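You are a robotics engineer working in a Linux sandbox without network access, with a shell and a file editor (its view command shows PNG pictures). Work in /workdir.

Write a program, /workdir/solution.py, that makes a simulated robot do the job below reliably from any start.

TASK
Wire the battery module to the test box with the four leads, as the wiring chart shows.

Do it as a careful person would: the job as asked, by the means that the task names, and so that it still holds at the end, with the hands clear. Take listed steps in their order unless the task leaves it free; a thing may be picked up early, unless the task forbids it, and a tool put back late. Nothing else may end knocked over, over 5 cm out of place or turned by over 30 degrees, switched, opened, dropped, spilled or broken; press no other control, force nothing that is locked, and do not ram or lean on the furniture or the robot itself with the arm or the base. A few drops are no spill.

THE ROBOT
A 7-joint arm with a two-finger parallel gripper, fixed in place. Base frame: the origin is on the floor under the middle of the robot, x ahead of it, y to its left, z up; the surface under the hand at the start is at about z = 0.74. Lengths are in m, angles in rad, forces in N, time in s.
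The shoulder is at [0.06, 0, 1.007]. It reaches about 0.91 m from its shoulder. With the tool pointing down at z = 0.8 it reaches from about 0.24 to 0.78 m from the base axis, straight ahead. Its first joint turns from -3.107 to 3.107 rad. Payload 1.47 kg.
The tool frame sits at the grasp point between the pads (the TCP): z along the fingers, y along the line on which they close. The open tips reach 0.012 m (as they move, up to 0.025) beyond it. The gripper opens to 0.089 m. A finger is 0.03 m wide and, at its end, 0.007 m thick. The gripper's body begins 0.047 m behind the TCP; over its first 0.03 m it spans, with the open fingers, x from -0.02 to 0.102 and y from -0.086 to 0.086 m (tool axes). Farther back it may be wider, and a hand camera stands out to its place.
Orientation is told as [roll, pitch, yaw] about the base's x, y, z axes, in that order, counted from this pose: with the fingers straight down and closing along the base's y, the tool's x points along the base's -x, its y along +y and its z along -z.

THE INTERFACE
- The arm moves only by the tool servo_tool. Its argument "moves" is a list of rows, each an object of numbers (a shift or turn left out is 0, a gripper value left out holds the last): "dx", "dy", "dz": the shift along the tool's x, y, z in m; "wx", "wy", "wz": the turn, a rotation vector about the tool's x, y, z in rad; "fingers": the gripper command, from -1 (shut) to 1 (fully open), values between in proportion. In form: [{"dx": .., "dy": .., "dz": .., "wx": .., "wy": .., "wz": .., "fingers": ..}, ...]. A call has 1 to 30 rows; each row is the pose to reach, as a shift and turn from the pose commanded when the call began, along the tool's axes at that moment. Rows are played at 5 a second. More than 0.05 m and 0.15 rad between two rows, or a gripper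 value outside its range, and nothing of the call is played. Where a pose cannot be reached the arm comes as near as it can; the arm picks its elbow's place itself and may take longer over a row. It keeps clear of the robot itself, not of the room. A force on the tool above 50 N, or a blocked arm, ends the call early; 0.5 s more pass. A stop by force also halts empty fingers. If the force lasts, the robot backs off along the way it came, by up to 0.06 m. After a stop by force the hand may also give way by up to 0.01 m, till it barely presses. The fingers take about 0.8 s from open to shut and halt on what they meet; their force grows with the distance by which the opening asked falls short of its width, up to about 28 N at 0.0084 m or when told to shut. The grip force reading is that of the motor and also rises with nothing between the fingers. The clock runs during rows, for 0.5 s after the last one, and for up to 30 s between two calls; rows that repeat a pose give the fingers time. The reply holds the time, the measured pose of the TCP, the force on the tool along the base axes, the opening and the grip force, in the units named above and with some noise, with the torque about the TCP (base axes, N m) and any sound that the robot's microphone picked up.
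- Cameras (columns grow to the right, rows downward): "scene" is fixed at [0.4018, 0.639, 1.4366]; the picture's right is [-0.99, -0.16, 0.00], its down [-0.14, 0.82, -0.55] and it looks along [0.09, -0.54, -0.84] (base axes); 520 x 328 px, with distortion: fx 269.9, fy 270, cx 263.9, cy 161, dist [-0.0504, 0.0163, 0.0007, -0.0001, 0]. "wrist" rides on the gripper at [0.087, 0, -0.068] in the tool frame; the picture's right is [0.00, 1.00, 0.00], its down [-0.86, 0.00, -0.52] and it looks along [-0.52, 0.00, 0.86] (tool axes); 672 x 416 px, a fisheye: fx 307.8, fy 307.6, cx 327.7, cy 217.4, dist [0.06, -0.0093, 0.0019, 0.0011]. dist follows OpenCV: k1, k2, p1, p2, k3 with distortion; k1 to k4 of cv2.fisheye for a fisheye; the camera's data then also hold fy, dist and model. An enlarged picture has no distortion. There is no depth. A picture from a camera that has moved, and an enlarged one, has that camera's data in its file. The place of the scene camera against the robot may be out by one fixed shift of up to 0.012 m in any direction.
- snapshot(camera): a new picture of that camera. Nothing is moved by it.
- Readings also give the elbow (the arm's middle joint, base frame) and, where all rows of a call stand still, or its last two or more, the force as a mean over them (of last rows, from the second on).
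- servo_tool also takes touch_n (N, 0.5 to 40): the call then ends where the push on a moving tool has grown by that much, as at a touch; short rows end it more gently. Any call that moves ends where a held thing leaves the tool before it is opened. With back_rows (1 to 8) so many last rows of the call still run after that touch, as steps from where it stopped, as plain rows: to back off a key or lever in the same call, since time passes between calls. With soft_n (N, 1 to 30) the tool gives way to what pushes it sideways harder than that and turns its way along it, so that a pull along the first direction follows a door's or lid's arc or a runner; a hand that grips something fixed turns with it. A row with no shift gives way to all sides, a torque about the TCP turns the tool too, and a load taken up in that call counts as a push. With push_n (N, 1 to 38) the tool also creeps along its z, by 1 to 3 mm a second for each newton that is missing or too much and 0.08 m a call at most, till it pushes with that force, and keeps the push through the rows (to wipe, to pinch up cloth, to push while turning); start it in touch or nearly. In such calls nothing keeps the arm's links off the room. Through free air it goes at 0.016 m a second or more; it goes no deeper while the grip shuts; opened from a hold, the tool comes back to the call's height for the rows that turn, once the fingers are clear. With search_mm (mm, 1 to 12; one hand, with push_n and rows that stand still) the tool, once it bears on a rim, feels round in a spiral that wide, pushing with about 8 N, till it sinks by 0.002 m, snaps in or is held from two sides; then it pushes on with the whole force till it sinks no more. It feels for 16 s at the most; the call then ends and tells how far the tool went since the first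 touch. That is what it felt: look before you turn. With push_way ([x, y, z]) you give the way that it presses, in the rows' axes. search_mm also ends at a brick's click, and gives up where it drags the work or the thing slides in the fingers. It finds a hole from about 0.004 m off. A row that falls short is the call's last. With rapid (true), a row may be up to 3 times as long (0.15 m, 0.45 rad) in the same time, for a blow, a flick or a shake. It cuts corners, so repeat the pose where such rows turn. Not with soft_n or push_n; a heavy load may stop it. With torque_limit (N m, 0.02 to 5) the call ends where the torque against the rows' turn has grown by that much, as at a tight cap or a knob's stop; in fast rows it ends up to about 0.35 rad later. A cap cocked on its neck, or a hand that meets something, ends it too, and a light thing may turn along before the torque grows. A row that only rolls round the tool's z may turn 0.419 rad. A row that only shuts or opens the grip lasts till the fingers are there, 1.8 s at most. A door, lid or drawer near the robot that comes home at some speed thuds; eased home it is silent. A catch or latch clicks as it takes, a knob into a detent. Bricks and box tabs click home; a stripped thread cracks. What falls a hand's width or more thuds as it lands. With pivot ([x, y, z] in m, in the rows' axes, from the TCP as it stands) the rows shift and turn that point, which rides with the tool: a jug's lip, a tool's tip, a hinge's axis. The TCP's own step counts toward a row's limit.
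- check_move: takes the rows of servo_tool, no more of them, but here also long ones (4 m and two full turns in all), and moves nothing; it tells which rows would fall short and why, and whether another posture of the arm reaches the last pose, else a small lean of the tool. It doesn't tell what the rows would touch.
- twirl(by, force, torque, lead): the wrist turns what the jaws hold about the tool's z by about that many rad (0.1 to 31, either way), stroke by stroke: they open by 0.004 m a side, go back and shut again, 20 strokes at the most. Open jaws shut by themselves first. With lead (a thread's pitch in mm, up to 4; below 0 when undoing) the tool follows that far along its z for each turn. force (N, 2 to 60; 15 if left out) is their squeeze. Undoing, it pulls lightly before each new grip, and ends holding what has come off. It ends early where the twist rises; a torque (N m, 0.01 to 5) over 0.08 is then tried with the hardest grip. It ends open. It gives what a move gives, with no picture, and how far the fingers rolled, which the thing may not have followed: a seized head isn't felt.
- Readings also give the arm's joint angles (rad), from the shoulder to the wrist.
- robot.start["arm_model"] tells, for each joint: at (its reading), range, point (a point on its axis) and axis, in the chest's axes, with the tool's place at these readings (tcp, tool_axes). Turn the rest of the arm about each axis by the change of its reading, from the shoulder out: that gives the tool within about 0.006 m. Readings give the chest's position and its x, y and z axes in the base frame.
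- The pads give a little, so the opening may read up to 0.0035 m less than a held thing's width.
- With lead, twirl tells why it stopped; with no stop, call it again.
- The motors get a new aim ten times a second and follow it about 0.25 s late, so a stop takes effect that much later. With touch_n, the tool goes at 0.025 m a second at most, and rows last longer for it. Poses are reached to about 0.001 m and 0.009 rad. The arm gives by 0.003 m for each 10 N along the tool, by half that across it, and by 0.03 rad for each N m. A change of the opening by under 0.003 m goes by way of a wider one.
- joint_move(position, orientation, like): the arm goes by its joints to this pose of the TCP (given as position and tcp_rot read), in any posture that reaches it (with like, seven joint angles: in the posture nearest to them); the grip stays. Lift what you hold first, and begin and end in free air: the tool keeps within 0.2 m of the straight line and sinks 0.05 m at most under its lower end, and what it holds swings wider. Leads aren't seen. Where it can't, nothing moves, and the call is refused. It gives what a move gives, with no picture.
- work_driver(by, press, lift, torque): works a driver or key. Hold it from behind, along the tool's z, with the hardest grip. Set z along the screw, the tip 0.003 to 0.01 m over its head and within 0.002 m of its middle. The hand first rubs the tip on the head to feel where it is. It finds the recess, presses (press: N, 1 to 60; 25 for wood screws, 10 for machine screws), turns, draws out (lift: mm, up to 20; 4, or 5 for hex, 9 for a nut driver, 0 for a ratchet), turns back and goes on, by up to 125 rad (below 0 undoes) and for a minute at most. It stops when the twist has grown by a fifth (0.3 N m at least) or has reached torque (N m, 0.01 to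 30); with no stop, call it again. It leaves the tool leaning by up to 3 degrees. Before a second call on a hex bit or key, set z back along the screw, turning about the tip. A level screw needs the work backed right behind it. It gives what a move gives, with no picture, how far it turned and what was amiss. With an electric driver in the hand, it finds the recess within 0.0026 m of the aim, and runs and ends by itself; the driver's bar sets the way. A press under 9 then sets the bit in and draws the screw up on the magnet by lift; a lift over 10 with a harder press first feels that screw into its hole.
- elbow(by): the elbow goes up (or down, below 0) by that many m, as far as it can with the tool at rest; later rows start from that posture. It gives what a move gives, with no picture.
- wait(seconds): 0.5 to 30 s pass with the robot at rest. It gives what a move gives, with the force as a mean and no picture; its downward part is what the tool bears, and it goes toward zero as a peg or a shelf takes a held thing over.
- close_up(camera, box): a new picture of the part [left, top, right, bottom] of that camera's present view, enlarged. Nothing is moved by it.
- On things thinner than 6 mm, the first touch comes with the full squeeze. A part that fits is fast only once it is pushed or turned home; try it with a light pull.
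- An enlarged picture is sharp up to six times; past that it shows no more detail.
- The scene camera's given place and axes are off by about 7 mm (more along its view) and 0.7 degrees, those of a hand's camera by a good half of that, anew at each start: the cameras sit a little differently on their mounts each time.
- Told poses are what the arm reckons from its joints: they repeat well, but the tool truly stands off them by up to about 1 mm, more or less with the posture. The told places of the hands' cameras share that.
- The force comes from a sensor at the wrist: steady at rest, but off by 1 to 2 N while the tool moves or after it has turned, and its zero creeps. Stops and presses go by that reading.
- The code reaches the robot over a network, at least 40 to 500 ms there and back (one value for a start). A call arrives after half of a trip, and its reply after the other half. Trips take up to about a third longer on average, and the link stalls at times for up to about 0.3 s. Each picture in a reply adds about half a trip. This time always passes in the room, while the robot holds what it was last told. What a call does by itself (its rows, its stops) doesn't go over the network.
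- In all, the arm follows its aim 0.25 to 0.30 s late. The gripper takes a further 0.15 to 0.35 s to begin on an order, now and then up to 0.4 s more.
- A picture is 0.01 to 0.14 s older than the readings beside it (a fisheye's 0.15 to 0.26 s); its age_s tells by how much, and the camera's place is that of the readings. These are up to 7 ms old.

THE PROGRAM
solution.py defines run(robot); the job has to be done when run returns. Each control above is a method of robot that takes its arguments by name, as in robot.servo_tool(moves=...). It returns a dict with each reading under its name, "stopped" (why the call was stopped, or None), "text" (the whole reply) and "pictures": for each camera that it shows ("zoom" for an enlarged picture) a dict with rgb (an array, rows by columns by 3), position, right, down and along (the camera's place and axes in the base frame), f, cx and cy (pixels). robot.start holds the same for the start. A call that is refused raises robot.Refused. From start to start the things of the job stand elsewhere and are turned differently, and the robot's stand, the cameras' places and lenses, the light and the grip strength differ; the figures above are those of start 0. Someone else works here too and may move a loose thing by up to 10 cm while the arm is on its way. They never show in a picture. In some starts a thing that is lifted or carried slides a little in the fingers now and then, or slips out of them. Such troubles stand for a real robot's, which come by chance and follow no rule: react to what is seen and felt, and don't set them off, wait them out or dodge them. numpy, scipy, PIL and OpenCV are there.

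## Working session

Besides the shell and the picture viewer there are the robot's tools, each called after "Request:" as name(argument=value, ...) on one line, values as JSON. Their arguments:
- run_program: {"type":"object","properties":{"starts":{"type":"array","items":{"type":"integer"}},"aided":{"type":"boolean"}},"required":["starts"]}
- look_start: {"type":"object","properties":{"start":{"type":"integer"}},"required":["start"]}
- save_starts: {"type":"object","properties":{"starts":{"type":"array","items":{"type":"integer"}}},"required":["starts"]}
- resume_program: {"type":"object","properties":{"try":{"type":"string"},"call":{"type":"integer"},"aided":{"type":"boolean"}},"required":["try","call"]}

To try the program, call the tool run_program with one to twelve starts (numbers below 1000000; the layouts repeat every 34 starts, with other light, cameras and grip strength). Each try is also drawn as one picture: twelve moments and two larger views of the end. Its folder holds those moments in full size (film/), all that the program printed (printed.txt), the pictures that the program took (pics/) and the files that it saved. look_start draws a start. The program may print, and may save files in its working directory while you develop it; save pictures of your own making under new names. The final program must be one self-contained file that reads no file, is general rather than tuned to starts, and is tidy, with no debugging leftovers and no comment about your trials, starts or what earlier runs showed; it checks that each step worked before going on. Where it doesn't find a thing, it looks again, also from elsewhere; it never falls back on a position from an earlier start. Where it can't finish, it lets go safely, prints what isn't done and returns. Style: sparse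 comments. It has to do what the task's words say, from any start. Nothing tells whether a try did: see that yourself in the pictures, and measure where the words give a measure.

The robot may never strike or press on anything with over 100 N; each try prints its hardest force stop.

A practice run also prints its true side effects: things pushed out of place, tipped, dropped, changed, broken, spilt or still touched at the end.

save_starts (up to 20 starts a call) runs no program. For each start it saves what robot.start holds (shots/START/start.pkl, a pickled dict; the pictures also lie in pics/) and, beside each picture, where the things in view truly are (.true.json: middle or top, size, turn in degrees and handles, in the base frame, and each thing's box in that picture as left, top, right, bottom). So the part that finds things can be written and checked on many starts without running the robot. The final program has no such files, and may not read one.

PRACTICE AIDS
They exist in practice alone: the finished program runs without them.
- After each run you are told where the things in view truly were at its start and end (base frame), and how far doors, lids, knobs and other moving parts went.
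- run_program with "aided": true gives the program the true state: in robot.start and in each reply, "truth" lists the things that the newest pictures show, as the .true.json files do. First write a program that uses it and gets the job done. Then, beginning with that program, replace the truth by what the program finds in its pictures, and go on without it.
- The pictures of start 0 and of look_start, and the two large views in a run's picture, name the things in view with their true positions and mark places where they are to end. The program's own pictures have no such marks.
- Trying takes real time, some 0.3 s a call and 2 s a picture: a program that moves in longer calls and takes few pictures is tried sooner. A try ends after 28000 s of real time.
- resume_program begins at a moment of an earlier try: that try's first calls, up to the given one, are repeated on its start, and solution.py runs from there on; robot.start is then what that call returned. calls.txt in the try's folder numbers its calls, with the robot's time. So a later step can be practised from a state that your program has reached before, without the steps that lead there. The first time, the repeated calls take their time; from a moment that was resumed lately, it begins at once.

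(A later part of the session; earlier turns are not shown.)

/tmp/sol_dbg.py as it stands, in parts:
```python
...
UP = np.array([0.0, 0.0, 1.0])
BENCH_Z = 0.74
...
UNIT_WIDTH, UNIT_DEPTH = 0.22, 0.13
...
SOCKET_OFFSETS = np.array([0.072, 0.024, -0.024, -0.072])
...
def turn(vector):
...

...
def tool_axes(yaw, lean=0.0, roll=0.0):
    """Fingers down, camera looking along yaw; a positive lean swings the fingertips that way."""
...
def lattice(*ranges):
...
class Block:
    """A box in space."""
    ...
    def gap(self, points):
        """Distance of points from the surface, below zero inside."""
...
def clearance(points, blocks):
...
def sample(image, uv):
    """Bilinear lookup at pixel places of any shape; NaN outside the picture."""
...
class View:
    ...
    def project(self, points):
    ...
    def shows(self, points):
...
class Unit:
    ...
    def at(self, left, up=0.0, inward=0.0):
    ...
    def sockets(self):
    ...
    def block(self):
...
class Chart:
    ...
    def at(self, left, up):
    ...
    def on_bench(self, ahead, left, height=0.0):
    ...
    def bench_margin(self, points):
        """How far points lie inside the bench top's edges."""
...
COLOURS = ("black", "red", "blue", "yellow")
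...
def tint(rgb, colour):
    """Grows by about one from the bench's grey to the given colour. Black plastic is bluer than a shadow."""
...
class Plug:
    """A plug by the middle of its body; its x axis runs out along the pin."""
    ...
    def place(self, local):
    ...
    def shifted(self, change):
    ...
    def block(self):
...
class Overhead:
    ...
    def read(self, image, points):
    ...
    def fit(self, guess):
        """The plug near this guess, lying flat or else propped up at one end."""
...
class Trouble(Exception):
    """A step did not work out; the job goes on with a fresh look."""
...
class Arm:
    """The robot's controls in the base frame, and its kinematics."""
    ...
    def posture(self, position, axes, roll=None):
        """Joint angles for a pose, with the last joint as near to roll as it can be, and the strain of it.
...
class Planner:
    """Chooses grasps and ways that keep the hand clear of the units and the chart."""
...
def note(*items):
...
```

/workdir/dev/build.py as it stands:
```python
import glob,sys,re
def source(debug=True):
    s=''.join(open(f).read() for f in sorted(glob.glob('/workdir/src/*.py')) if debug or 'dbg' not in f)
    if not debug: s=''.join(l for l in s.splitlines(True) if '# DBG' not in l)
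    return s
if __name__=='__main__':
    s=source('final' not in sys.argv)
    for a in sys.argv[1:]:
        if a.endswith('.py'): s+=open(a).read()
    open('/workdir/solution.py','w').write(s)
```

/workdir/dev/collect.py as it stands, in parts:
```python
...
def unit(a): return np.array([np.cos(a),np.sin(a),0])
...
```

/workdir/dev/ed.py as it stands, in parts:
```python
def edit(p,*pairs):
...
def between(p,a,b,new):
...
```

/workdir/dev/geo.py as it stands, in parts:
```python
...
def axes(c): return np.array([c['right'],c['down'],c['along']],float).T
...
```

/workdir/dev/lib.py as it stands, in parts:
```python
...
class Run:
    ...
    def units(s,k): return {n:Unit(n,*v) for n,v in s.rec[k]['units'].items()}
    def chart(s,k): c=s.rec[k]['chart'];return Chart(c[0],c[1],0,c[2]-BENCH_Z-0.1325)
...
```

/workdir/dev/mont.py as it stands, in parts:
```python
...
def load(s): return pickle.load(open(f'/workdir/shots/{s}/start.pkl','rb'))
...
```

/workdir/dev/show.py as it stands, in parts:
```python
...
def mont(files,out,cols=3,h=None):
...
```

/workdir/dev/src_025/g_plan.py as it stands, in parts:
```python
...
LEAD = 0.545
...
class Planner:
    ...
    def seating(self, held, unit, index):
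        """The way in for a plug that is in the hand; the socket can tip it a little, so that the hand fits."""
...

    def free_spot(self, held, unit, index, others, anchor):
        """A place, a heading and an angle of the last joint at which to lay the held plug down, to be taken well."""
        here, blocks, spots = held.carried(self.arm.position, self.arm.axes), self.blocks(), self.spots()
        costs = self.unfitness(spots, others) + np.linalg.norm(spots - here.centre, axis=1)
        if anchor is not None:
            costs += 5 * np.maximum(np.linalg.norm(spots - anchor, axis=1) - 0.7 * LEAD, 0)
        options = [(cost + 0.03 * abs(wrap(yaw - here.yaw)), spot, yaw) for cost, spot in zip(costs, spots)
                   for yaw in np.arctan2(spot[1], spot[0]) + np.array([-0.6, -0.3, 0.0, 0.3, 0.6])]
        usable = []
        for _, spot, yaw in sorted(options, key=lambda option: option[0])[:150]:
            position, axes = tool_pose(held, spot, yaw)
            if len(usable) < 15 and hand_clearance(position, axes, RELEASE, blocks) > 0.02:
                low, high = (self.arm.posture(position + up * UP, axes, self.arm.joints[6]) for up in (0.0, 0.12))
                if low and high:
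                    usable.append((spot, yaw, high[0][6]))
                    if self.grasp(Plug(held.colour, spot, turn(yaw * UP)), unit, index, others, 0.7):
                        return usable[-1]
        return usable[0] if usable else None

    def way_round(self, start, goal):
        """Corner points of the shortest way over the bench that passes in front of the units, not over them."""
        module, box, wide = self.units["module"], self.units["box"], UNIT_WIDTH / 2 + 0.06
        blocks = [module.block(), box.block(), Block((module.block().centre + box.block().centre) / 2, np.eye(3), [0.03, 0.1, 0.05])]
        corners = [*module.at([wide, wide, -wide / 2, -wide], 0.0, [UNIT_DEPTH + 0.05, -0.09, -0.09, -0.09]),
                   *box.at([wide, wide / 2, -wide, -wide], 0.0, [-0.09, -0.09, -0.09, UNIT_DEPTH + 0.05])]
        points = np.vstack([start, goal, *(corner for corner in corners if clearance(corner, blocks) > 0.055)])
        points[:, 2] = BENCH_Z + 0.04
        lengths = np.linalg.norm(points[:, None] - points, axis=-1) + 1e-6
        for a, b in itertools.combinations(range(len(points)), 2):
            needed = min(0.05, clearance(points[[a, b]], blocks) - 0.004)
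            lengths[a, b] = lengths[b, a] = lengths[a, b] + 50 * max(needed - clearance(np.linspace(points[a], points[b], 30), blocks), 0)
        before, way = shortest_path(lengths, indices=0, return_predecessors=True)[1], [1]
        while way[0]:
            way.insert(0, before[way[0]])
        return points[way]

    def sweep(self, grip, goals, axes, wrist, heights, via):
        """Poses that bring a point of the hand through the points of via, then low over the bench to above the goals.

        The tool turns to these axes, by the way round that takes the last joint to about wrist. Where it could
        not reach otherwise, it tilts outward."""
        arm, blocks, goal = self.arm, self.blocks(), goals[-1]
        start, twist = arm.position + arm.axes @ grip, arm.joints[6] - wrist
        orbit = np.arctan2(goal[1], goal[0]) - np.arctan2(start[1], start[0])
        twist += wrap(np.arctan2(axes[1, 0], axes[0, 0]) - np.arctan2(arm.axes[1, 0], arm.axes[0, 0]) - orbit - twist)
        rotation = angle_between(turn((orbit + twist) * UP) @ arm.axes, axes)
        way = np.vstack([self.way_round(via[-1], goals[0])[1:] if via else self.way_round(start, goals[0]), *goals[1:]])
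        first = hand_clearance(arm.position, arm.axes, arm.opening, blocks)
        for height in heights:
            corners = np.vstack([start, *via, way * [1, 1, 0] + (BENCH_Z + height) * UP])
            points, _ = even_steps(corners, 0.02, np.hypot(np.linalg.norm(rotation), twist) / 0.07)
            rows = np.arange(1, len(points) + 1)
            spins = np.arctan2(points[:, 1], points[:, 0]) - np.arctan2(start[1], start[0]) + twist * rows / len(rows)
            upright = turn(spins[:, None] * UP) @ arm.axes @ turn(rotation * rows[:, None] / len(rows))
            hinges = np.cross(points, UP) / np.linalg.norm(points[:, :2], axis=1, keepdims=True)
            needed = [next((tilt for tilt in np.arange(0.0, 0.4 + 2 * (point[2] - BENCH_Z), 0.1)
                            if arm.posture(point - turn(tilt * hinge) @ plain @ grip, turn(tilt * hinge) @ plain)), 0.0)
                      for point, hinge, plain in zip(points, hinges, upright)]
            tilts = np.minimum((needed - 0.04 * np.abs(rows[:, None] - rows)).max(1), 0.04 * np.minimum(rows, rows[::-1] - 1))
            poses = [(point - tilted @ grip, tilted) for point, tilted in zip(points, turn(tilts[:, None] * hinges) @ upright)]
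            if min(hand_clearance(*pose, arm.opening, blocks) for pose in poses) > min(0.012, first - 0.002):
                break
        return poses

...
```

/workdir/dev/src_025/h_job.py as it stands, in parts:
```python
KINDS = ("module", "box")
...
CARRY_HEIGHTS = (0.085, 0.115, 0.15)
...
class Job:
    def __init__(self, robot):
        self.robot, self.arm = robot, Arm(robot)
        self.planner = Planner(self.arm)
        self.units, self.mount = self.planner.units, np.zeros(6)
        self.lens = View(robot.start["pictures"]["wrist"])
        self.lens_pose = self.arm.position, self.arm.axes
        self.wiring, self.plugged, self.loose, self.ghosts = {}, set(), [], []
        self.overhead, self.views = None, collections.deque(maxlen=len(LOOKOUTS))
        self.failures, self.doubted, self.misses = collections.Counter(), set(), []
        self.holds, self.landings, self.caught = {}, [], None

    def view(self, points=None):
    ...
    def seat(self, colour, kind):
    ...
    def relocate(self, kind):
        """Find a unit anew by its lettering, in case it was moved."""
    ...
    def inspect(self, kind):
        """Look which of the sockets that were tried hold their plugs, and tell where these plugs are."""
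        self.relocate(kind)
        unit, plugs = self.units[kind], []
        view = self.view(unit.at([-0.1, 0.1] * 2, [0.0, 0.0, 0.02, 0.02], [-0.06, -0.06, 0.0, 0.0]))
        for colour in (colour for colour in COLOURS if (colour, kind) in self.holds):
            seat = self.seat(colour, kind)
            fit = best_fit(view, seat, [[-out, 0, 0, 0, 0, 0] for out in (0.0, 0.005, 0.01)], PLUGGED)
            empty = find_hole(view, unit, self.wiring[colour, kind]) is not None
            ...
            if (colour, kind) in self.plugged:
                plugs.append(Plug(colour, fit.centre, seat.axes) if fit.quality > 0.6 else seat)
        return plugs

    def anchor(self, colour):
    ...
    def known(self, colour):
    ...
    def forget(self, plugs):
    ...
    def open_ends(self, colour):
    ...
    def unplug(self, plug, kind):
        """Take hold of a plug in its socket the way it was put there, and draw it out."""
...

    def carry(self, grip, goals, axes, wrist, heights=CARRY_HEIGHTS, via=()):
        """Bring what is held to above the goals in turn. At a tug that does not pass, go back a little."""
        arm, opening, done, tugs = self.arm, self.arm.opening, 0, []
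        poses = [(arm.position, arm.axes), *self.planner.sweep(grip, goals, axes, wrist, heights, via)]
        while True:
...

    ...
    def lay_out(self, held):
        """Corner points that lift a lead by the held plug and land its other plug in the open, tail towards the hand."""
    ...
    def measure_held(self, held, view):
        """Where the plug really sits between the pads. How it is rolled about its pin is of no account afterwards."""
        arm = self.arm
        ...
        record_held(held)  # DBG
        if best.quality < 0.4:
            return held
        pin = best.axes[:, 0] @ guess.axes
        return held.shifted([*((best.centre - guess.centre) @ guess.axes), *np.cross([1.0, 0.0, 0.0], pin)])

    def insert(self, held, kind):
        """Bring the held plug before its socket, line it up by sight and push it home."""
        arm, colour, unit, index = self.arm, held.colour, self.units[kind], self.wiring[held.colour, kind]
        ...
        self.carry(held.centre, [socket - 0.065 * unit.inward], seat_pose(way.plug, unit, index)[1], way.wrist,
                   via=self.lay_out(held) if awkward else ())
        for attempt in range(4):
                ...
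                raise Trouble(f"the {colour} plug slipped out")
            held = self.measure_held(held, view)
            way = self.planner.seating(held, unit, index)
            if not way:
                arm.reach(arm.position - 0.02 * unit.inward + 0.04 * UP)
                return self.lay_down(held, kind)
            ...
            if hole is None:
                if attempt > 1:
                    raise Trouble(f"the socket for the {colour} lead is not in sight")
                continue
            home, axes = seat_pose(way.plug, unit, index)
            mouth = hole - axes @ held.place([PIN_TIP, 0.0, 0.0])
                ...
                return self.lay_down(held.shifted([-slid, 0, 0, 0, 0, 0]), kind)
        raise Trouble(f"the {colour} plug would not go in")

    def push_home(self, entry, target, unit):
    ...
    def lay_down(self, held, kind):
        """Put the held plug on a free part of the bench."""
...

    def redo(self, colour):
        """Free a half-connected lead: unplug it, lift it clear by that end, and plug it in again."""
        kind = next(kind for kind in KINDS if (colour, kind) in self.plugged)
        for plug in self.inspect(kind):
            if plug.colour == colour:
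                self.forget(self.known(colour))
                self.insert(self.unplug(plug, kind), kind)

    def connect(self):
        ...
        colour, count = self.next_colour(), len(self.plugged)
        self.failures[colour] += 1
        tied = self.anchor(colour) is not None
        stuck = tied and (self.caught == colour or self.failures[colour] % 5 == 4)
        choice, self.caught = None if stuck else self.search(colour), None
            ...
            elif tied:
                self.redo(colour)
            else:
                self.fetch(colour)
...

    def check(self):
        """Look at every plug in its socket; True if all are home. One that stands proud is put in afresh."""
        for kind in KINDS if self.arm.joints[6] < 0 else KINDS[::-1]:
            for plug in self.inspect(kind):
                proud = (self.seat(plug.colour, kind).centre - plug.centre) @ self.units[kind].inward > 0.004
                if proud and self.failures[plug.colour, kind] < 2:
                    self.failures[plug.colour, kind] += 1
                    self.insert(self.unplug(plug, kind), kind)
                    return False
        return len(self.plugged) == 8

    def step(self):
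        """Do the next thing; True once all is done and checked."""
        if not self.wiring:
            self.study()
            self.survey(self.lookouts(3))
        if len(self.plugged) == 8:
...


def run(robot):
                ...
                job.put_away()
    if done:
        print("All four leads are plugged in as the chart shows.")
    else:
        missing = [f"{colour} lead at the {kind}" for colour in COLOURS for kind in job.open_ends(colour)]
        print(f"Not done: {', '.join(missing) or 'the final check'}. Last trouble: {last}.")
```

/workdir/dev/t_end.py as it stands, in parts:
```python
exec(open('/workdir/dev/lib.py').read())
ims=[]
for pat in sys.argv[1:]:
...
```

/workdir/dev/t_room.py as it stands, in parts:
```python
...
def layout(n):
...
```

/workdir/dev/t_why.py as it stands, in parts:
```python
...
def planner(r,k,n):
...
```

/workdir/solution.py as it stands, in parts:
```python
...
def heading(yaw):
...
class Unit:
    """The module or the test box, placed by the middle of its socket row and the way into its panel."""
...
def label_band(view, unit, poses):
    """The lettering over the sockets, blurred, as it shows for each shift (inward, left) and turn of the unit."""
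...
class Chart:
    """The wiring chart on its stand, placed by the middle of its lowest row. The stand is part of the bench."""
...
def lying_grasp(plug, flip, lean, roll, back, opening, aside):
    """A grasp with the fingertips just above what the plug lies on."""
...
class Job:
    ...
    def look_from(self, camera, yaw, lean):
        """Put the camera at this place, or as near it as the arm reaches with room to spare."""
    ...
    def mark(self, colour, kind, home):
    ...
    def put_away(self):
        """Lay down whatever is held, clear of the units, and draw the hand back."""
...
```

View /workdir/dev/img/o.png

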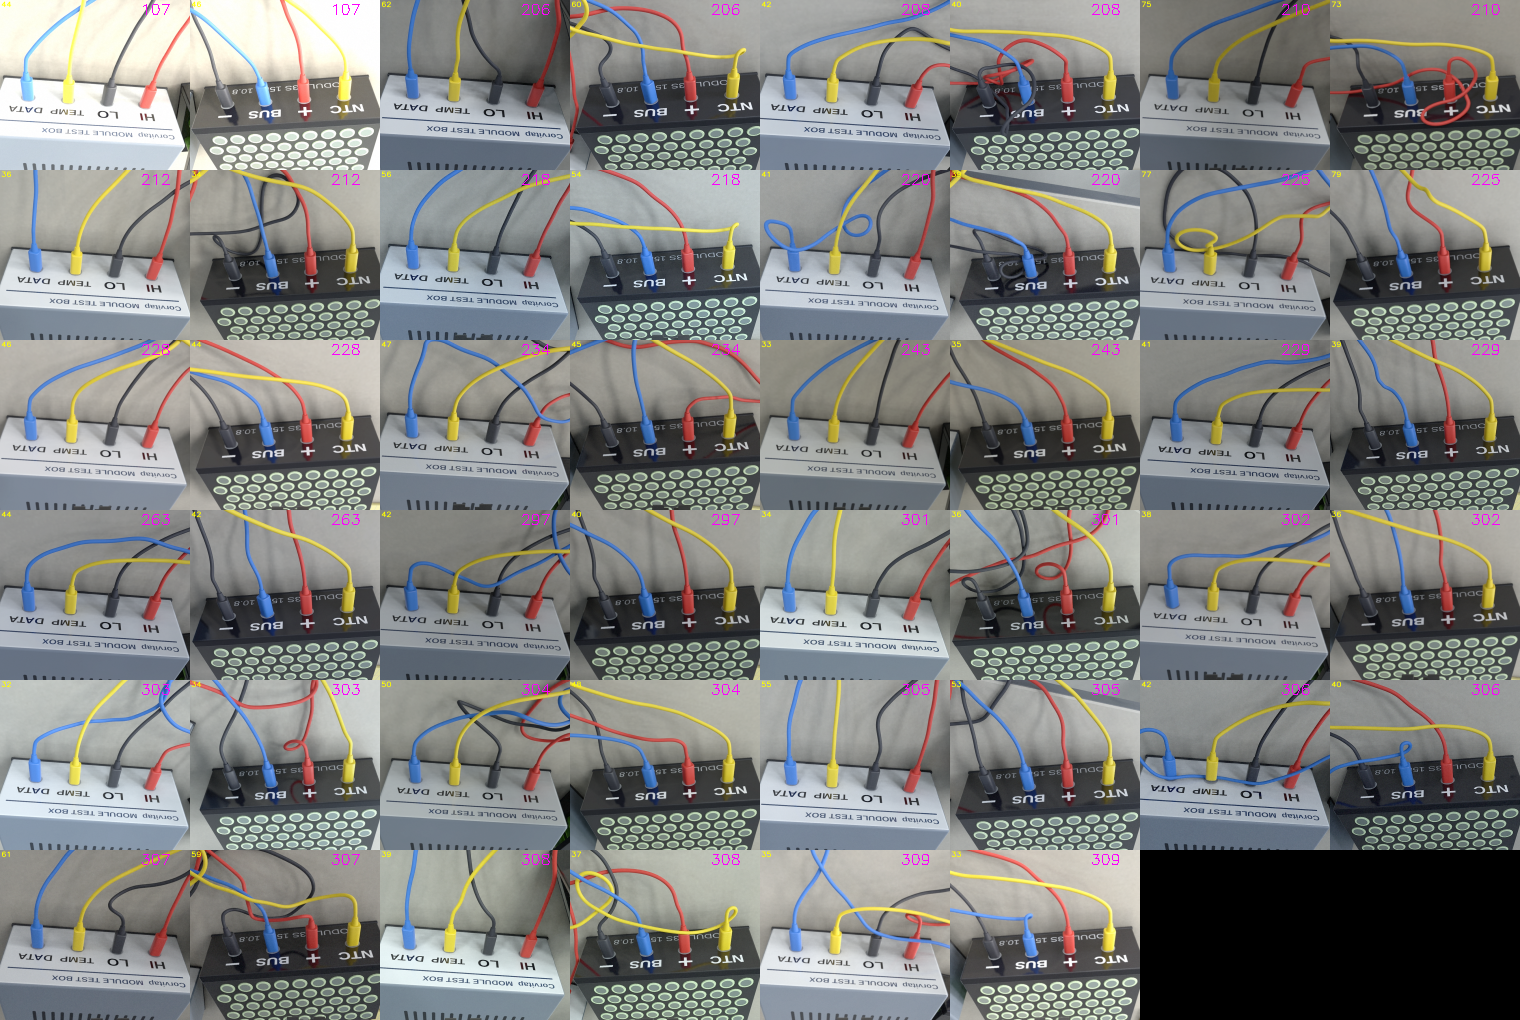

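```bash
cd /workdir; cat > /tmp/e1.py <<'EOF'
exec(open('/workdir/dev/ed.py').read())
between('g_plan.py', '    def way_round(self, start, goal):', '        before, way = shortest_path', '''    def way_round(self, start, goal, anchor):
        """Corner points of the shortest way over the bench that passes in front of the units, not over them.

        A lead that is plugged in at an anchor gives them a wide berth, lest its cable drape over the sockets."""
        module, box, wide = self.units["module"], self.units["box"], UNIT_WIDTH / 2 + 0.06
        blocks = [module.block(), box.block(), Block((module.block().centre + box.block().centre) / 2, np.eye(3), [0.03, 0.1, 0.05])]
        corners = [*module.at([wide, wide, -wide / 2, -wide], 0.0, [UNIT_DEPTH + 0.05, -0.09, -0.09, -0.09]),
                   *box.at([wide, wide / 2, -wide, -wide], 0.0, [-0.09, -0.09, -0.09, UNIT_DEPTH + 0.05])]
        if anchor is not None:
            outer = (unit.at(left, 0.0, -out) for unit in (module, box) for left in (wide, 0.05, -0.05, -wide) for out in (0.11, 0.13, 0.15))
            corners += [point for point in outer if np.linalg.norm(point[:2]) > 0.31 and self.chart.bench_margin(point) > 0.03
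                        and np.linalg.norm(point - anchor) < 0.8 * LEAD]
        points = np.vstack([start, goal, *(corner for corner in corners if clearance(corner, blocks) > 0.055)])
        points[:, 2] = BENCH_Z + 0.04
        gaps = np.min([block.gap(np.linspace(points[:, None], points[None], 30)) for block in blocks], axis=0)
        needed = np.minimum(0.05, np.minimum(gaps[0], gaps[-1]) - 0.004)
        lengths = np.linalg.norm(points[:, None] - points, axis=-1) * (1 + 40 * (anchor is not None) * np.maximum(0.14 - gaps, 0).mean(0))
        lengths += 50 * np.maximum(needed - gaps.min(0), 0) + 1e-6
''')
edit('g_plan.py', ('def sweep(self, grip, goals, axes, wrist, heights, via):', 'def sweep(self, grip, goals, axes, wrist, heights, via, anchor):'),
 ('way = np.vstack([self.way_round(via[-1], goals[0])[1:] if via else self.way_round(start, goals[0]), *goals[1:]])',
  'way = np.vstack([self.way_round(via[-1] if via else start, goals[0], anchor)[1 if via else 0:], *goals[1:]])'))
edit('h_job.py',
 ('heights=CARRY_HEIGHTS, via=()):', 'heights=CARRY_HEIGHTS, via=(), anchor=None):'),
 ('self.planner.sweep(grip, goals, axes, wrist, heights, via)]', 'self.planner.sweep(grip, goals, axes, wrist, heights, via, anchor)]'),
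 ('''    def insert(self, held, kind):
''', '''    def insert(self, held, kind, via=()):
'''),
 ('''                   via=self.lay_out(held) if awkward else ())''', '''                   via=self.lay_out(held) if awkward else via, anchor=self.anchor(colour))'''),
 ('''        return held.shifted([*((best.centre - guess.centre) @ guess.axes), *np.cross([1.0, 0.0, 0.0], pin)])
''', '''        return held.shifted([*((best.centre - guess.centre) @ guess.axes), *np.cross([1.0, 0.0, 0.0], pin)]), best.quality > 0.5
'''),
 ('''        if best.quality < 0.4:
            return held
''', '''        if best.quality < 0.4:
            return held, False
'''),
 ('''"""Where the plug really sits between the pads. How it is rolled about its pin is of no account afterwards."""''',
  '''"""Where the plug really sits between the pads, leaving out its roll about the pin, and whether that shows plainly."""'''),
 ('''            held = self.measure_held(held, view)
            way = self.planner.seating(held, unit, index)
            if not way:
''', '''            held, plain = self.measure_held(held, view)
            way = self.planner.seating(held, unit, index)
            if not way or not plain and self.may_repeat("grip", colour):
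'''),
 ('''                if attempt > 1:
                    raise Trouble(f"the socket for the {colour} lead is not in sight")
                continue
''', '''                if attempt > 1:
                    break
                continue
'''),
 ('''        raise Trouble(f"the {colour} plug would not go in")
''', '''        self.baulked[colour, kind] += 1
        raise Trouble(f"the socket for the {colour} plug is hidden or blocked")
'''),
 ('''        self.failures, self.doubted, self.misses = collections.Counter(), set(), []
        self.holds, self.landings, self.caught = {}, [], None
''', '''        self.failures, self.baulked, self.repeats = (collections.Counter() for _ in range(3))
        self.doubted, self.misses, self.proud = set(), [], []
        self.holds, self.landings, self.caught = {}, [], None

    def may_repeat(self, *step):
        self.repeats[step] += 1
        return self.repeats[step] <= 2
'''),
 ('''plugs.append(Plug(colour, fit.centre, seat.axes) if fit.quality > 0.6 else seat)''', '''plugs.append(Plug(colour, fit.centre, seat.axes, fit.quality) if fit.quality > 0.6 else seat)'''),
 ('''    def redo(self, colour):
        """Free a half-connected lead: unplug it, lift it clear by that end, and plug it in again."""
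        kind = next(kind for kind in KINDS if (colour, kind) in self.plugged)
        for plug in self.inspect(kind):
            if plug.colour == colour:
                self.forget(self.known(colour))
                self.insert(self.unplug(plug, kind), kind)
''', '''    def redo(self, colour, kind):
        """Free a lead: unplug this end, lift the lead clear by it, and plug it in again."""
        for plug in self.inspect(kind):
            if plug.colour == colour:
                self.forget(self.known(colour))
                held = self.unplug(plug, kind)
                fixed = [self.seat(colour, other) for other in KINDS if (colour, other) in self.plugged]
                self.insert(held, kind, self.planner.stretch(held, *fixed) if fixed else ())

    def clear_socket(self, colour, kind):
        """Lift off the lead that hangs across a socket, by its far end. A cable that shows no colour is the black one."""
        self.baulked[colour, kind] = 0
        self.relocate(kind)
        offsets = lattice(np.arange(-0.014, 0.014, 0.001), np.arange(-0.014, 0.014, 0.001))
        points = self.units[kind].at(SOCKET_OFFSETS[self.wiring[colour, kind]] + offsets[..., 0], offsets[..., 1], -0.004)
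        view = self.view(points)
        rgb = np.nan_to_num(sample(view.rgb, view.project(points)))
        culprit = max(COLOURS, key=lambda other: 0.03 if other == "black" else np.mean(tint(rgb, other) > 0.5))
        note("CLEAR", colour, kind, culprit, [float(np.mean(tint(rgb, other) > 0.5).round(3)) for other in COLOURS[1:]])  # DBG
        if not self.open_ends(culprit):
            self.redo(culprit, next(other for other in KINDS if other != kind))
'''),
 ('''        self.failures[colour] += 1
        tied = self.anchor(colour) is not None
''', '''        for kind in self.open_ends(colour):
            if self.baulked[colour, kind] > 1:
                return self.clear_socket(colour, kind)
        self.failures[colour] += 1
        tied = [kind for kind in KINDS if (colour, kind) in self.plugged]
'''),
 ('''                self.redo(colour)
''', '''                self.redo(colour, *tied)
'''))
between('h_job.py', '    def check(self):', '    def step(self):', '''    def check(self):
        """Look at every plug in its socket; True if no more is to be done. One that stands proud comes out to go in afresh."""
        self.proud = []
        for kind in KINDS if self.arm.joints[6] < 0 else KINDS[::-1]:
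            plugs = [plug for plug in self.inspect(kind) if plug.quality]
            depths = [(plug.centre - self.seat(plug.colour, kind).centre) @ self.units[kind].inward for plug in plugs]
            for plug, depth in zip(plugs, depths):
                if depth < max(np.median(depths) - 0.0021, -0.004):
                    self.proud.append((plug.colour, kind))
                    if self.may_repeat("seat", plug.colour, kind):
                        self.baulked[plug.colour, kind] = 2
                        self.lay_down(self.unplug(plug, kind), kind)
                        return False
        return len(self.plugged) == 8

''')
edit('h_job.py', ('''    if done:
        print("All four leads are plugged in as the chart shows.")
    else:
        missing = [f"{colour} lead at the {kind}" for colour in COLOURS for kind in job.open_ends(colour)]
''', '''    if done and not job.proud:
        print("All four leads are plugged in as the chart shows.")
    else:
        missing = [f"{colour} lead at the {kind}" for colour in COLOURS for kind in KINDS
                   if (colour, kind) not in job.plugged or (colour, kind) in job.proud]
'''))
edit('g_plan.py', ('''    def free_spot(self''', '''    def stretch(self, held, fixed):
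        """Corner points that draw a lead up nearly straight, well in front of its fixed plug."""
        start, foot = self.arm.position + self.arm.axes @ held.centre, fixed.place([-0.13, 0.0, 0.0])
        foot[:2] *= max(1.0, 0.37 / np.linalg.norm(foot[:2]))
        return [start - 0.08 * self.arm.axes[:, 2], foot + 0.78 * LEAD * UP]

    def free_spot(self'''))
EOF
python3 /tmp/e1.py; python3 dev/build.py; python3 -c "import solution"; cat dev/t_way.py | head -30; grep -n "LEAD" src/*.py | cut -c1-120
```

```text
exec(open('/workdir/dev/t_room.py').read().split("if __name__")[0])
held=lying_grasp(Plug('red',[0.5,0,0.7465],np.eye(3)),0.0,0.18,0.0,0.008,0.024,0.0).held
ims=[]
for n in range(34):
    P=layout(n)
    if len(P.units)<2: continue
    out='';im=np.full((260,360,3),255,np.uint8);px=lambda p:(int(180-p[1]*330),int(330-p[0]*330))
    for u in P.units.values(): cv2.fillPoly(im,[np.array([px(u.at(a,0,b)) for a,b in((.11,0),(.11,.13),(-.11,.13),(-.11,0))])],(170,170,170))
    for kind in KINDS:
      for i in range(4):
        P.seats=[(k,j) for k in KINDS for j in range(4) if (k,j)!=(kind,i)];u=P.units[kind]
        w=P.way_in(held,u,i,2.5);out+=f' {w.cost:.2f}' if w else ' NONE'
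        if i in(0,3):
          for st in ([.62,.33,.8],[.75,.2,.8],[.7,-.4,.8],[.82,-.15,.8]):
            if P.room(np.array(st))>0.01:
              way=P.way_round(np.array(st),u.sockets()[i]-0.065*u.inward);cv2.polylines(im,[np.array([px(p) for p in way])],False,(0,0,200),1,cv2.LINE_AA)
    cv2.putText(im,str(n),(4,20),0,0.6,(0,0,0),1);ims.append(im[30:]if 0 else im);print(n,out)
mont(ims,OUT,5,200)
src/g_plan.py:5:LEAD = 0.545
src/g_plan.py:236:        return [start - 0.08 * self.arm.axes[:, 2], spot + 0.03 * heading(np.arctan2(spot[1], spot[0])
src/g_plan.py:242:        return [start - 0.08 * self.arm.axes[:, 2], foot + 0.78 * LEAD * UP]
src/g_plan.py:249:            costs += 5 * np.maximum(np.linalg.norm(spots - anchor, axis=1) - 0.7 * LEAD, 0)
src/g_plan.py:274:                        and np.linalg.norm(point - anchor) < 0.8 * LEAD]
```

```bash
cd /workdir; cat > dev/t_way2.py <<'EOF'
exec(open('/workdir/dev/t_room.py').read().split("if __name__")[0])
ims=[];worst=0
for n in range(0,34):
    P=layout(n)
    if len(P.units)<2: continue
    im=np.full((200,330,3),255,np.uint8);px=lambda p:(int(165-p[1]*330),int(270-p[0]*330))
    for u in P.units.values(): cv2.fillPoly(im,[np.array([px(u.at(a,0,b)) for a,b in((.11,0),(.11,.13),(-.11,.13),(-.11,0))])],(170,170,170))
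    cv2.line(im,px(P.chart.on_bench(-0.467,-0.6)),px(P.chart.on_bench(-0.467,0.6)),(0,0,0))
    for (k0,i0),(k1,i1),st,col in ((('box',3),('module',2),[.42,-.36,.8],(255,0,0)),(('box',2),('module',0),[.62,-.42,.8],(0,170,200)),(('module',3),('box',1),[.45,.33,.8],(0,0,0)),(('module',1),('box',0),[.62,.4,.8],(0,0,255))):
        a=P.units[k0].at(SOCKET_OFFSETS[i0],0,-0.015);u=P.units[k1];t=time.time()
        way=P.way_round(np.array(st),u.sockets()[i1]-0.065*u.inward,a);t=time.time()-t
        worst=max(worst,np.linalg.norm(way[1:]-a,axis=1).max())
        cv2.polylines(im,[np.array([px(p) for p in way])],False,col,1,cv2.LINE_AA);cv2.circle(im,px(a),2,col,-1)
    cv2.putText(im,str(n),(4,20),0,0.6,(0,0,0),1);ims.append(im)
print(worst,t)
for r in (0.28,0.31):
    print(r,[[bool(P.arm.posture(np.array([r,0,0.85]),tool_axes(y,l))) for y in (0.3,1.5,3.0)] for l in (0,0.18,0.5,-0.3)])
mont(ims[:20],OUT,4)
EOF
python3 dev/t_way2.py
```

```text
Traceback (most recent call last):
  File "/workdir/dev/t_way2.py", line 8, in <module>
    cv2.line(im,px(P.chart.on_bench(-0.467,-0.6)),px(P.chart.on_bench(-0.467,0.6)),(0,0,0))
                   ^^^^^^^^^^^^^^^^
AttributeError: 'NoneType' object has no attribute 'on_bench'
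```

View /workdir/dev/img/o.png

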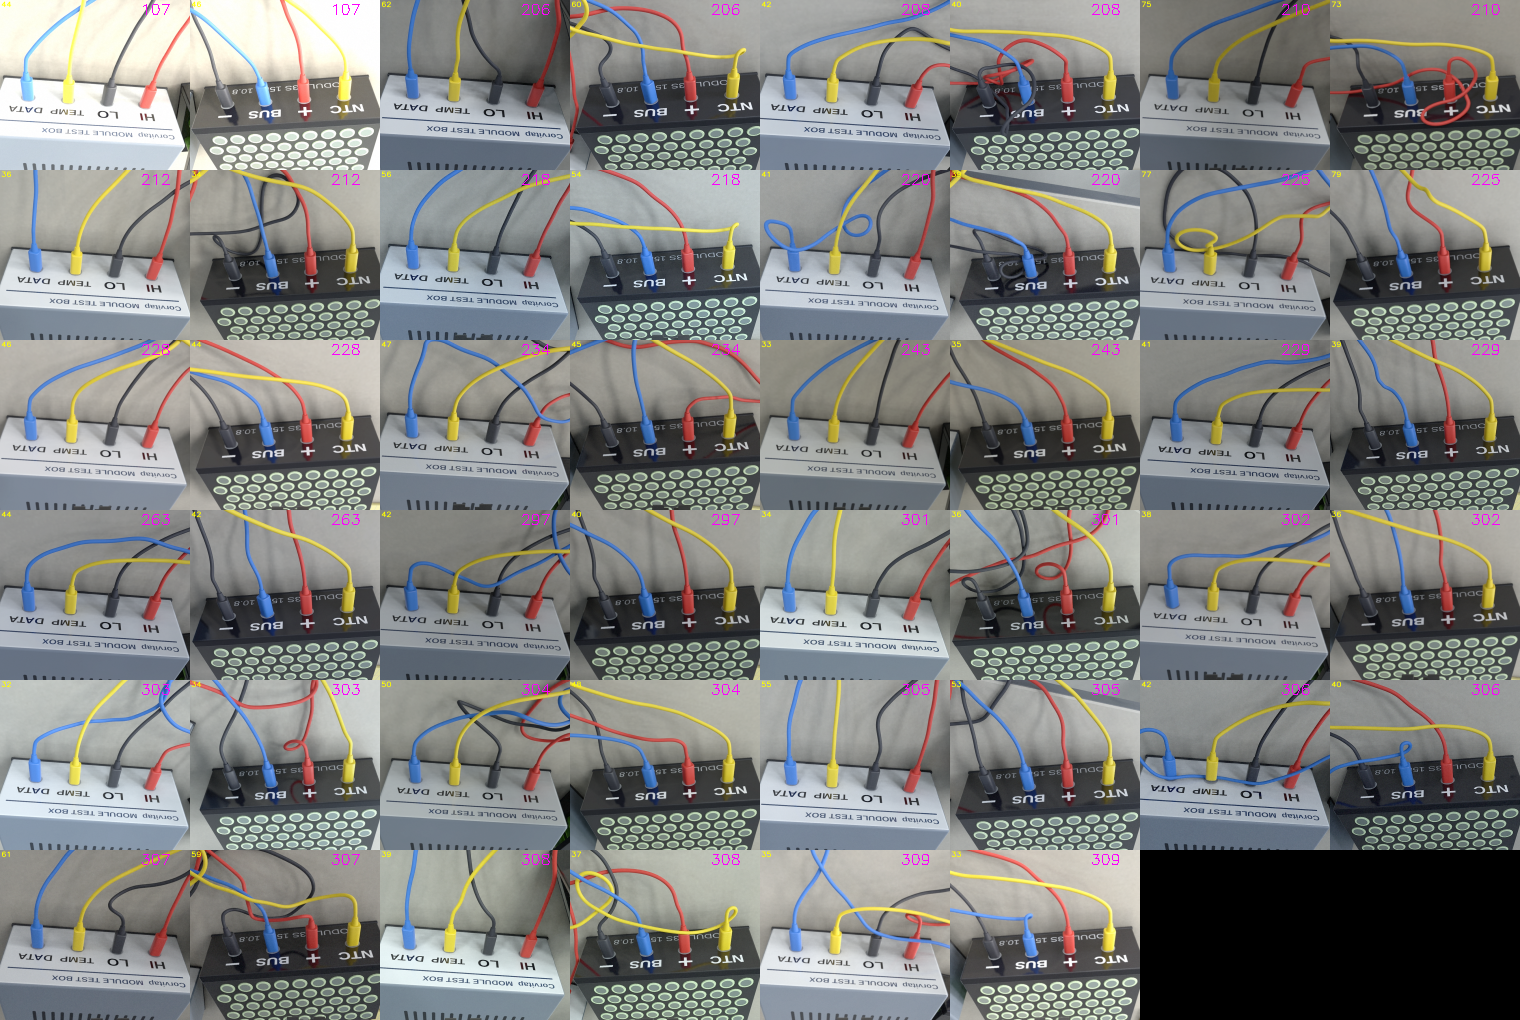

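```bash
cd /workdir; python3 - <<'EOF'
s=open('dev/t_way2.py').read()
s=s.replace('''exec(open('/workdir/dev/t_room.py').read().split("if __name__")[0])''','''exec(open('/workdir/dev/lib.py').read())
class R: start=pickle.load(open('/workdir/shots/0/start.pkl','rb'))''')
s=s.replace('''for n in range(0,34):
    P=layout(n)''','''for d in sorted(glob.glob('/workdir/runs/025*'))[2:]+sorted(glob.glob('/workdir/runs/022*')):
    r=Run(d);n=d.split('start')[1];P=Planner(Arm(R));P.units=r.units(-1);P.chart=r.chart(-1)''')
open('dev/t_way2.py','w').write(s)
EOF
python3 dev/t_way2.py && echo ok
```

```text
0.38131883838934577 0.02617049217224121
0.28 [[True, True, True], [False, True, True], [False, True, True], [True, True, False]]
0.31 [[True, True, True], [False, True, True], [False, True, True], [True, True, False]]
ok
```

View /workdir/dev/img/o.png

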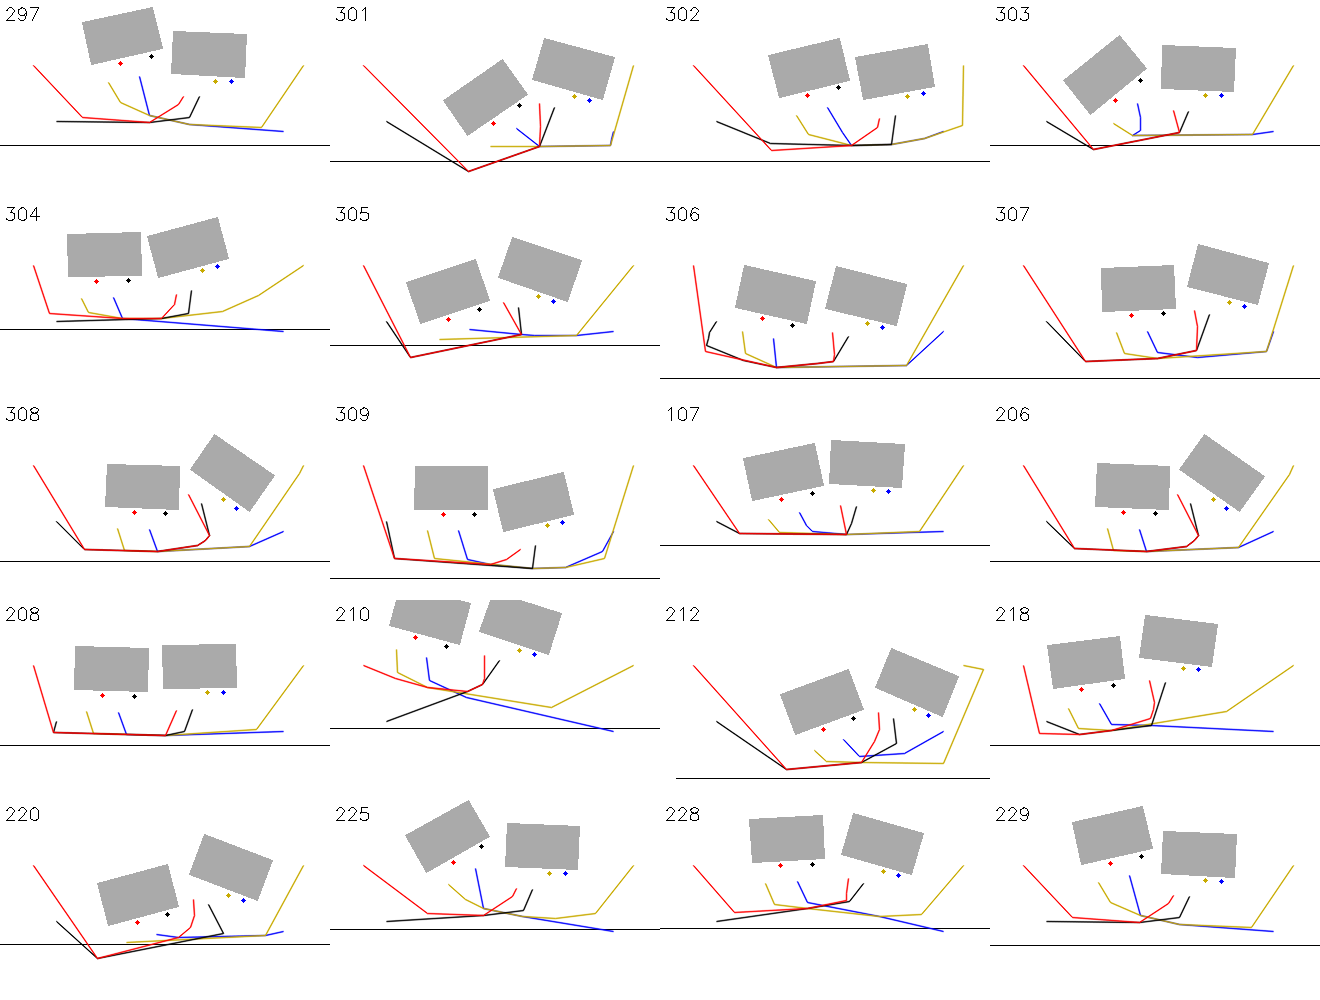

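```bash
cd /workdir; python3 - <<'EOF'
exec(open('/workdir/dev/lib.py').read())
class R: start=pickle.load(open('/workdir/shots/0/start.pkl','rb'))
arm=Arm(R);print(arm.limits)
for z in (0.83,0.85,0.9):
  for l in (-0.1,0,0.1,0.18,0.3,0.5):
    print(z,l,[next((round(float(r),2) for r in np.arange(0.2,0.5,0.01) if arm.posture(np.array([r,0,z]),tool_axes(y,l))),None) for y in (0.3,0.8,1.5)])
EOF
```

```text
[[-3.0543 -2.0246 -3.0543 -0.0524 -3.0543 -1.6581 -3.0543]
 [ 3.0543  2.0595  3.0543  3.1591  3.0543  3.1067  3.0543]]
0.83 -0.1 [0.26, 0.26, 0.28]
0.83 0 [0.28, 0.28, 0.28]
0.83 0.1 [0.31, 0.3, 0.28]
0.83 0.18 [0.33, 0.31, 0.28]
0.83 0.3 [0.36, 0.33, 0.27]
0.83 0.5 [0.37, 0.34, 0.25]
0.85 -0.1 [0.24, 0.25, 0.27]
0.85 0 [0.27, 0.27, 0.27]
0.85 0.1 [0.3, 0.29, 0.27]
0.85 0.18 [0.32, 0.3, 0.27]
0.85 0.3 [0.35, 0.32, 0.26]
0.85 0.5 [0.39, 0.34, 0.24]
0.9 -0.1 [0.2, 0.2, 0.21]
0.9 0 [0.21, 0.21, 0.21]
0.9 0.1 [0.25, 0.24, 0.21]
0.9 0.18 [0.28, 0.26, 0.21]
0.9 0.3 [0.32, 0.29, 0.2]
0.9 0.5 [0.38, 0.32, 0.2]
```

```bash
cd /workdir; cat > /tmp/e1.py <<'EOF'
exec(open('/workdir/dev/ed.py').read())
edit('g_plan.py', ('''            needed = [next((tilt for tilt in np.arange(0.0, 0.4 + 2 * (point[2] - BENCH_Z), 0.1)
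                            if arm.posture(point - turn(tilt * hinge) @ plain @ grip, turn(tilt * hinge) @ plain)), 0.0)
                      for point, hinge, plain in zip(points, hinges, upright)]
            tilts = np.minimum((needed - 0.04 * np.abs(rows[:, None] - rows)).max(1), 0.04 * np.minimum(rows, rows[::-1] - 1))
''', '''            needed = np.array([self.least_tilt(point, plain, grip, hinge) for point, plain, hinge in zip(points, upright, hinges)])
            outward, inward = (np.clip((side * needed - 0.04 * np.abs(rows[:, None] - rows)).max(1), 0.0,
                                       0.04 * np.minimum(rows, rows[::-1] - 1)) for side in (1, -1))
            tilts = outward - inward
'''), ('''    def sweep(self''', '''    def least_tilt(self, point, axes, grip, hinge):
        """How far the tool has to tilt outward (or inward, near the base) for this point of the hand to get there."""
        inward = [-0.1, -0.2, -0.3] if np.linalg.norm(point[:2]) < 0.42 and point[2] < BENCH_Z + 0.2 else []
        tilts = sorted([*np.arange(0.0, 0.4 + 2 * (point[2] - BENCH_Z), 0.1), *inward], key=abs)
        return next((tilt for tilt in tilts if self.arm.posture(point - turn(tilt * hinge) @ axes @ grip, turn(tilt * hinge) @ axes)), 0.0)

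    def sweep(self'''), ('''Where it could
        not reach otherwise, it tilts outward."""''', '''Where it could
        not reach otherwise, it tilts."""'''),
 ('''        gaps = np.min([block.gap(np.linspace(points[:, None], points[None], 30)) for block in blocks], axis=0)
        needed = np.minimum(0.05, np.minimum(gaps[0], gaps[-1]) - 0.004)
        lengths = np.linalg.norm(points[:, None] - points, axis=-1) * (1 + 40 * (anchor is not None) * np.maximum(0.14 - gaps, 0).mean(0))
''', '''        legs = np.linspace(points[:, None], points[None], 30)
        gaps = np.min([block.gap(legs) for block in blocks], axis=0)
        needed = np.minimum(0.05, np.minimum(gaps[0], gaps[-1]) - 0.004)
        cramped = np.maximum(0.14 - gaps, 0) + 2 * np.maximum(0.32 - np.linalg.norm(legs[..., :2], axis=-1), 0)
        lengths = np.linalg.norm(points[:, None] - points, axis=-1) * (1 + 40 * (anchor is not None) * cramped.mean(0))
'''),
 ('''if np.linalg.norm(point[:2]) > 0.31 and self.chart.bench_margin(point) > 0.03
                        and np.linalg.norm(point - anchor) < 0.8 * LEAD]''', '''if self.chart.bench_margin(point) > 0.03 and np.linalg.norm(point - anchor) < 0.8 * LEAD]'''))
EOF
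python3 /tmp/e1.py; python3 dev/build.py; python3 dev/t_way2.py; cat dev/x_unplug.py; grep -n "joint_move\|close_up\|snapshot" runs/025_start306/calls.txt | tail -8; tail -3 runs/025_start306/calls.txt
```

```text
0.38131883838934577 0.0356905460357666
0.28 [[True, True, True], [False, True, True], [False, True, True], [True, True, False]]
0.31 [[True, True, True], [False, True, True], [False, True, True], [True, True, False]]


def run(robot):
    begin()
    job = Job(robot)
    job.step()
    (colour, kind), = job.plugged
    job.misses += 2 * [plug.centre for plug in job.known(colour)]
    for plug in job.inspect(kind):
        job.insert(job.unplug(plug, kind), kind)
    job.step()
    job.inspect("module")
    job.inspect("box")
    print(job.plugged)
254:254 782.1 s close_up
263:263 823.6 s close_up
275:275 842.6 s joint_move
277:277 844.6 s snapshot
278:278 846.0 s close_up
279:279 853.1 s joint_move
281:281 854.7 s snapshot
282:282 855.9 s close_up
280 854.5 s servo_tool
281 854.7 s snapshot
282 855.9 s close_up
```

```bash
cd /workdir; cat > dev/mk_resume.py <<'EOF'
import sys,pickle,numpy as np
d=sys.argv[1];R=pickle.load(open(f'/workdir/runs/{d}/records.pkl','rb'));r=R[int(sys.argv[2])];pre=sys.argv[3] if len(sys.argv)>3 else ''
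open('/workdir/dev/x_resume.py','w').write(f'''

_Job = Job


def Job(robot):
    job = _Job(robot)
    job.mount = np.array({r['mount'].tolist()})
    c = {r['chart'].tolist()}
    job.planner.chart = Chart(c[0], c[1], 0, c[2] - BENCH_Z - 0.1325)
    for k, (m, y) in { {k:(m.tolist(),float(y)) for k,(m,y) in r['units'].items()} }.items():
        job.units[k] = Unit(k, np.array(m), y)
    job.wiring = { {k:int(v) for k,v in r['wiring'].items()} }
    job.put_away()
    for kind, unit in job.units.items():
        yaw = unit.yaw + (0.1 if kind == "box" else -0.1)
        job.look_from(unit.middle + 0.22 * (np.sin(0.62) * UP - np.cos(0.62) * heading(yaw)), yaw, 0.45)
        unit.face = label_band(job.view(unit.at([-0.105, 0.105] * 2, [-0.02, -0.02, 0.04, 0.04])), unit, np.zeros((1, 3)))[0]
    for key in {sorted(r['plugged'])}:
        job.mark(*key, True)
        job.holds[key] = lying_grasp(Plug(key[0], [0.5, 0, 0.7465], np.eye(3)), 0.0, 0.18, 0.0, 0.008, 0.024, 0.0).held
    {pre}
    return job
''')
EOF
python3 dev/mk_resume.py 025_start306 -1; python3 dev/build.py dev/x_resume.py; tail -25 solution.py | cut -c1-150; python3 -c "import solution"
```

```text
    import pickle
    pickle.dump(RECORDS, open("records.pkl", "wb"))


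_Job = Job


def Job(robot):
    job = _Job(robot)
    job.mount = np.array([0.0016614616089668413, -0.0008763779652587306, 0.005939984297213281, 0.001067419337434705, 0.0009771153565107649, -0.0013797
    c = [0.7449738998760965, 0.0007924028385196005, 0.8734532625118882]
    job.planner.chart = Chart(c[0], c[1], 0, c[2] - BENCH_Z - 0.1325)
    for k, (m, y) in {'box': ([0.46314816398351855, -0.10925056003336567, 0.7851428159943572], -0.24218079809956333), 'module': ([0.4676809165647234, 
        job.units[k] = Unit(k, np.array(m), y)
    job.wiring = {('black', 'module'): 3, ('red', 'module'): 1, ('blue', 'module'): 2, ('yellow', 'module'): 0, ('black', 'box'): 1, ('red', 'box'): 0
    job.put_away()
    for kind, unit in job.units.items():
        yaw = unit.yaw + (0.1 if kind == "box" else -0.1)
        job.look_from(unit.middle + 0.22 * (np.sin(0.62) * UP - np.cos(0.62) * heading(yaw)), yaw, 0.45)
        unit.face = label_band(job.view(unit.at([-0.105, 0.105] * 2, [-0.02, -0.02, 0.04, 0.04])), unit, np.zeros((1, 3)))[0]
    for key in [('black', 'box'), ('black', 'module'), ('blue', 'box'), ('blue', 'module'), ('red', 'box'), ('red', 'module'), ('yellow', 'box'), ('ye
        job.mark(*key, True)
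        job.holds[key] = lying_grasp(Plug(key[0], [0.5, 0, 0.7465], np.eye(3)), 0.0, 0.18, 0.0, 0.008, 0.024, 0.0).held
    
    return job
```

Request:
resume_program(try="025_start306", call=282)

```text
start 306: the program crashed; ended at 856 s after 0 calls; force stops 0; side effects: none; picture: runs/026_start306/film.png
truly, at the start (base frame, m): red test lead middle [0.418, 0.479, 0.742]; red test plug middle [0.566, 0.436, 0.746], turned -114.0 degrees; red test plug middle [0.547, 0.396, 0.746], turned -114.0 degrees; black test lead middle [0.356, 0.24, 0.742]; black test plug middle [0.467, 0.345, 0.746], turned -55.0 degrees; black test plug middle [0.492, 0.309, 0.746], turned -55.0 degrees; yellow test lead middle [0.54, -0.266, 0.742]; yellow test plug middle [0.684, -0.224, 0.746], turned -120.0 degrees; yellow test plug middle [0.661, -0.262, 0.746], turned -120.0 degrees; blue test lead middle [0.541, -0.442, 0.742]; blue test plug middle [0.686, -0.392, 0.746], turned -79.0 degrees; blue test plug middle [0.694, -0.435, 0.746], turned -79.0 degrees; test box middle [0.527, -0.125, 0.798], turned -104.0 degrees
truly, at the end (base frame, m): red test lead middle [0.344, 0.089, 0.758]; red test plug middle [0.468, -0.036, 0.785], turned -104.0 degrees; red test plug middle [0.461, 0.19, 0.785], turned -103.0 degrees; black test lead middle [0.33, 0.008, 0.759]; black test plug middle [0.439, 0.097, 0.785], turned -102.0 degrees; black test plug middle [0.457, -0.083, 0.785], turned -104.0 degrees; yellow test lead middle [0.379, 0.065, 0.776]; yellow test plug middle [0.471, 0.237, 0.785], turned -103.0 degrees; yellow test plug middle [0.441, -0.128, 0.786], turned -105.0 degrees; blue test lead middle [0.427, -0.039, 0.788];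 blue test plug middle [0.433, -0.176, 0.785], turned -104.0 degrees; blue test plug middle [0.45, 0.144, 0.785], turned -103.0 degrees; test box middle [0.527, -0.125, 0.798], turned -104.0 degrees; battery module middle [0.531, 0.15, 0.784], turned -103.0 degrees
Traceback (most recent call last):
  File "solution.py", line 1862, in run
    job, done, last = Job(robot), False, None
                      ~~~^^^^^^^
  File "solution.py", line 1930, in Job
    job = _Job(robot)
  File "solution.py", line 1207, in __init__
    self.lens = View(robot.start["pictures"]["wrist"])
                     ~~~~~~~~~~~~~~~~~~~~~~~^^^^^^^^^
KeyError: 'wrist'
```

```bash
cd /workdir; python3 dev/build.py dev/x_resume.py; python3 -c "import solution"
```

```text
(no output)
```

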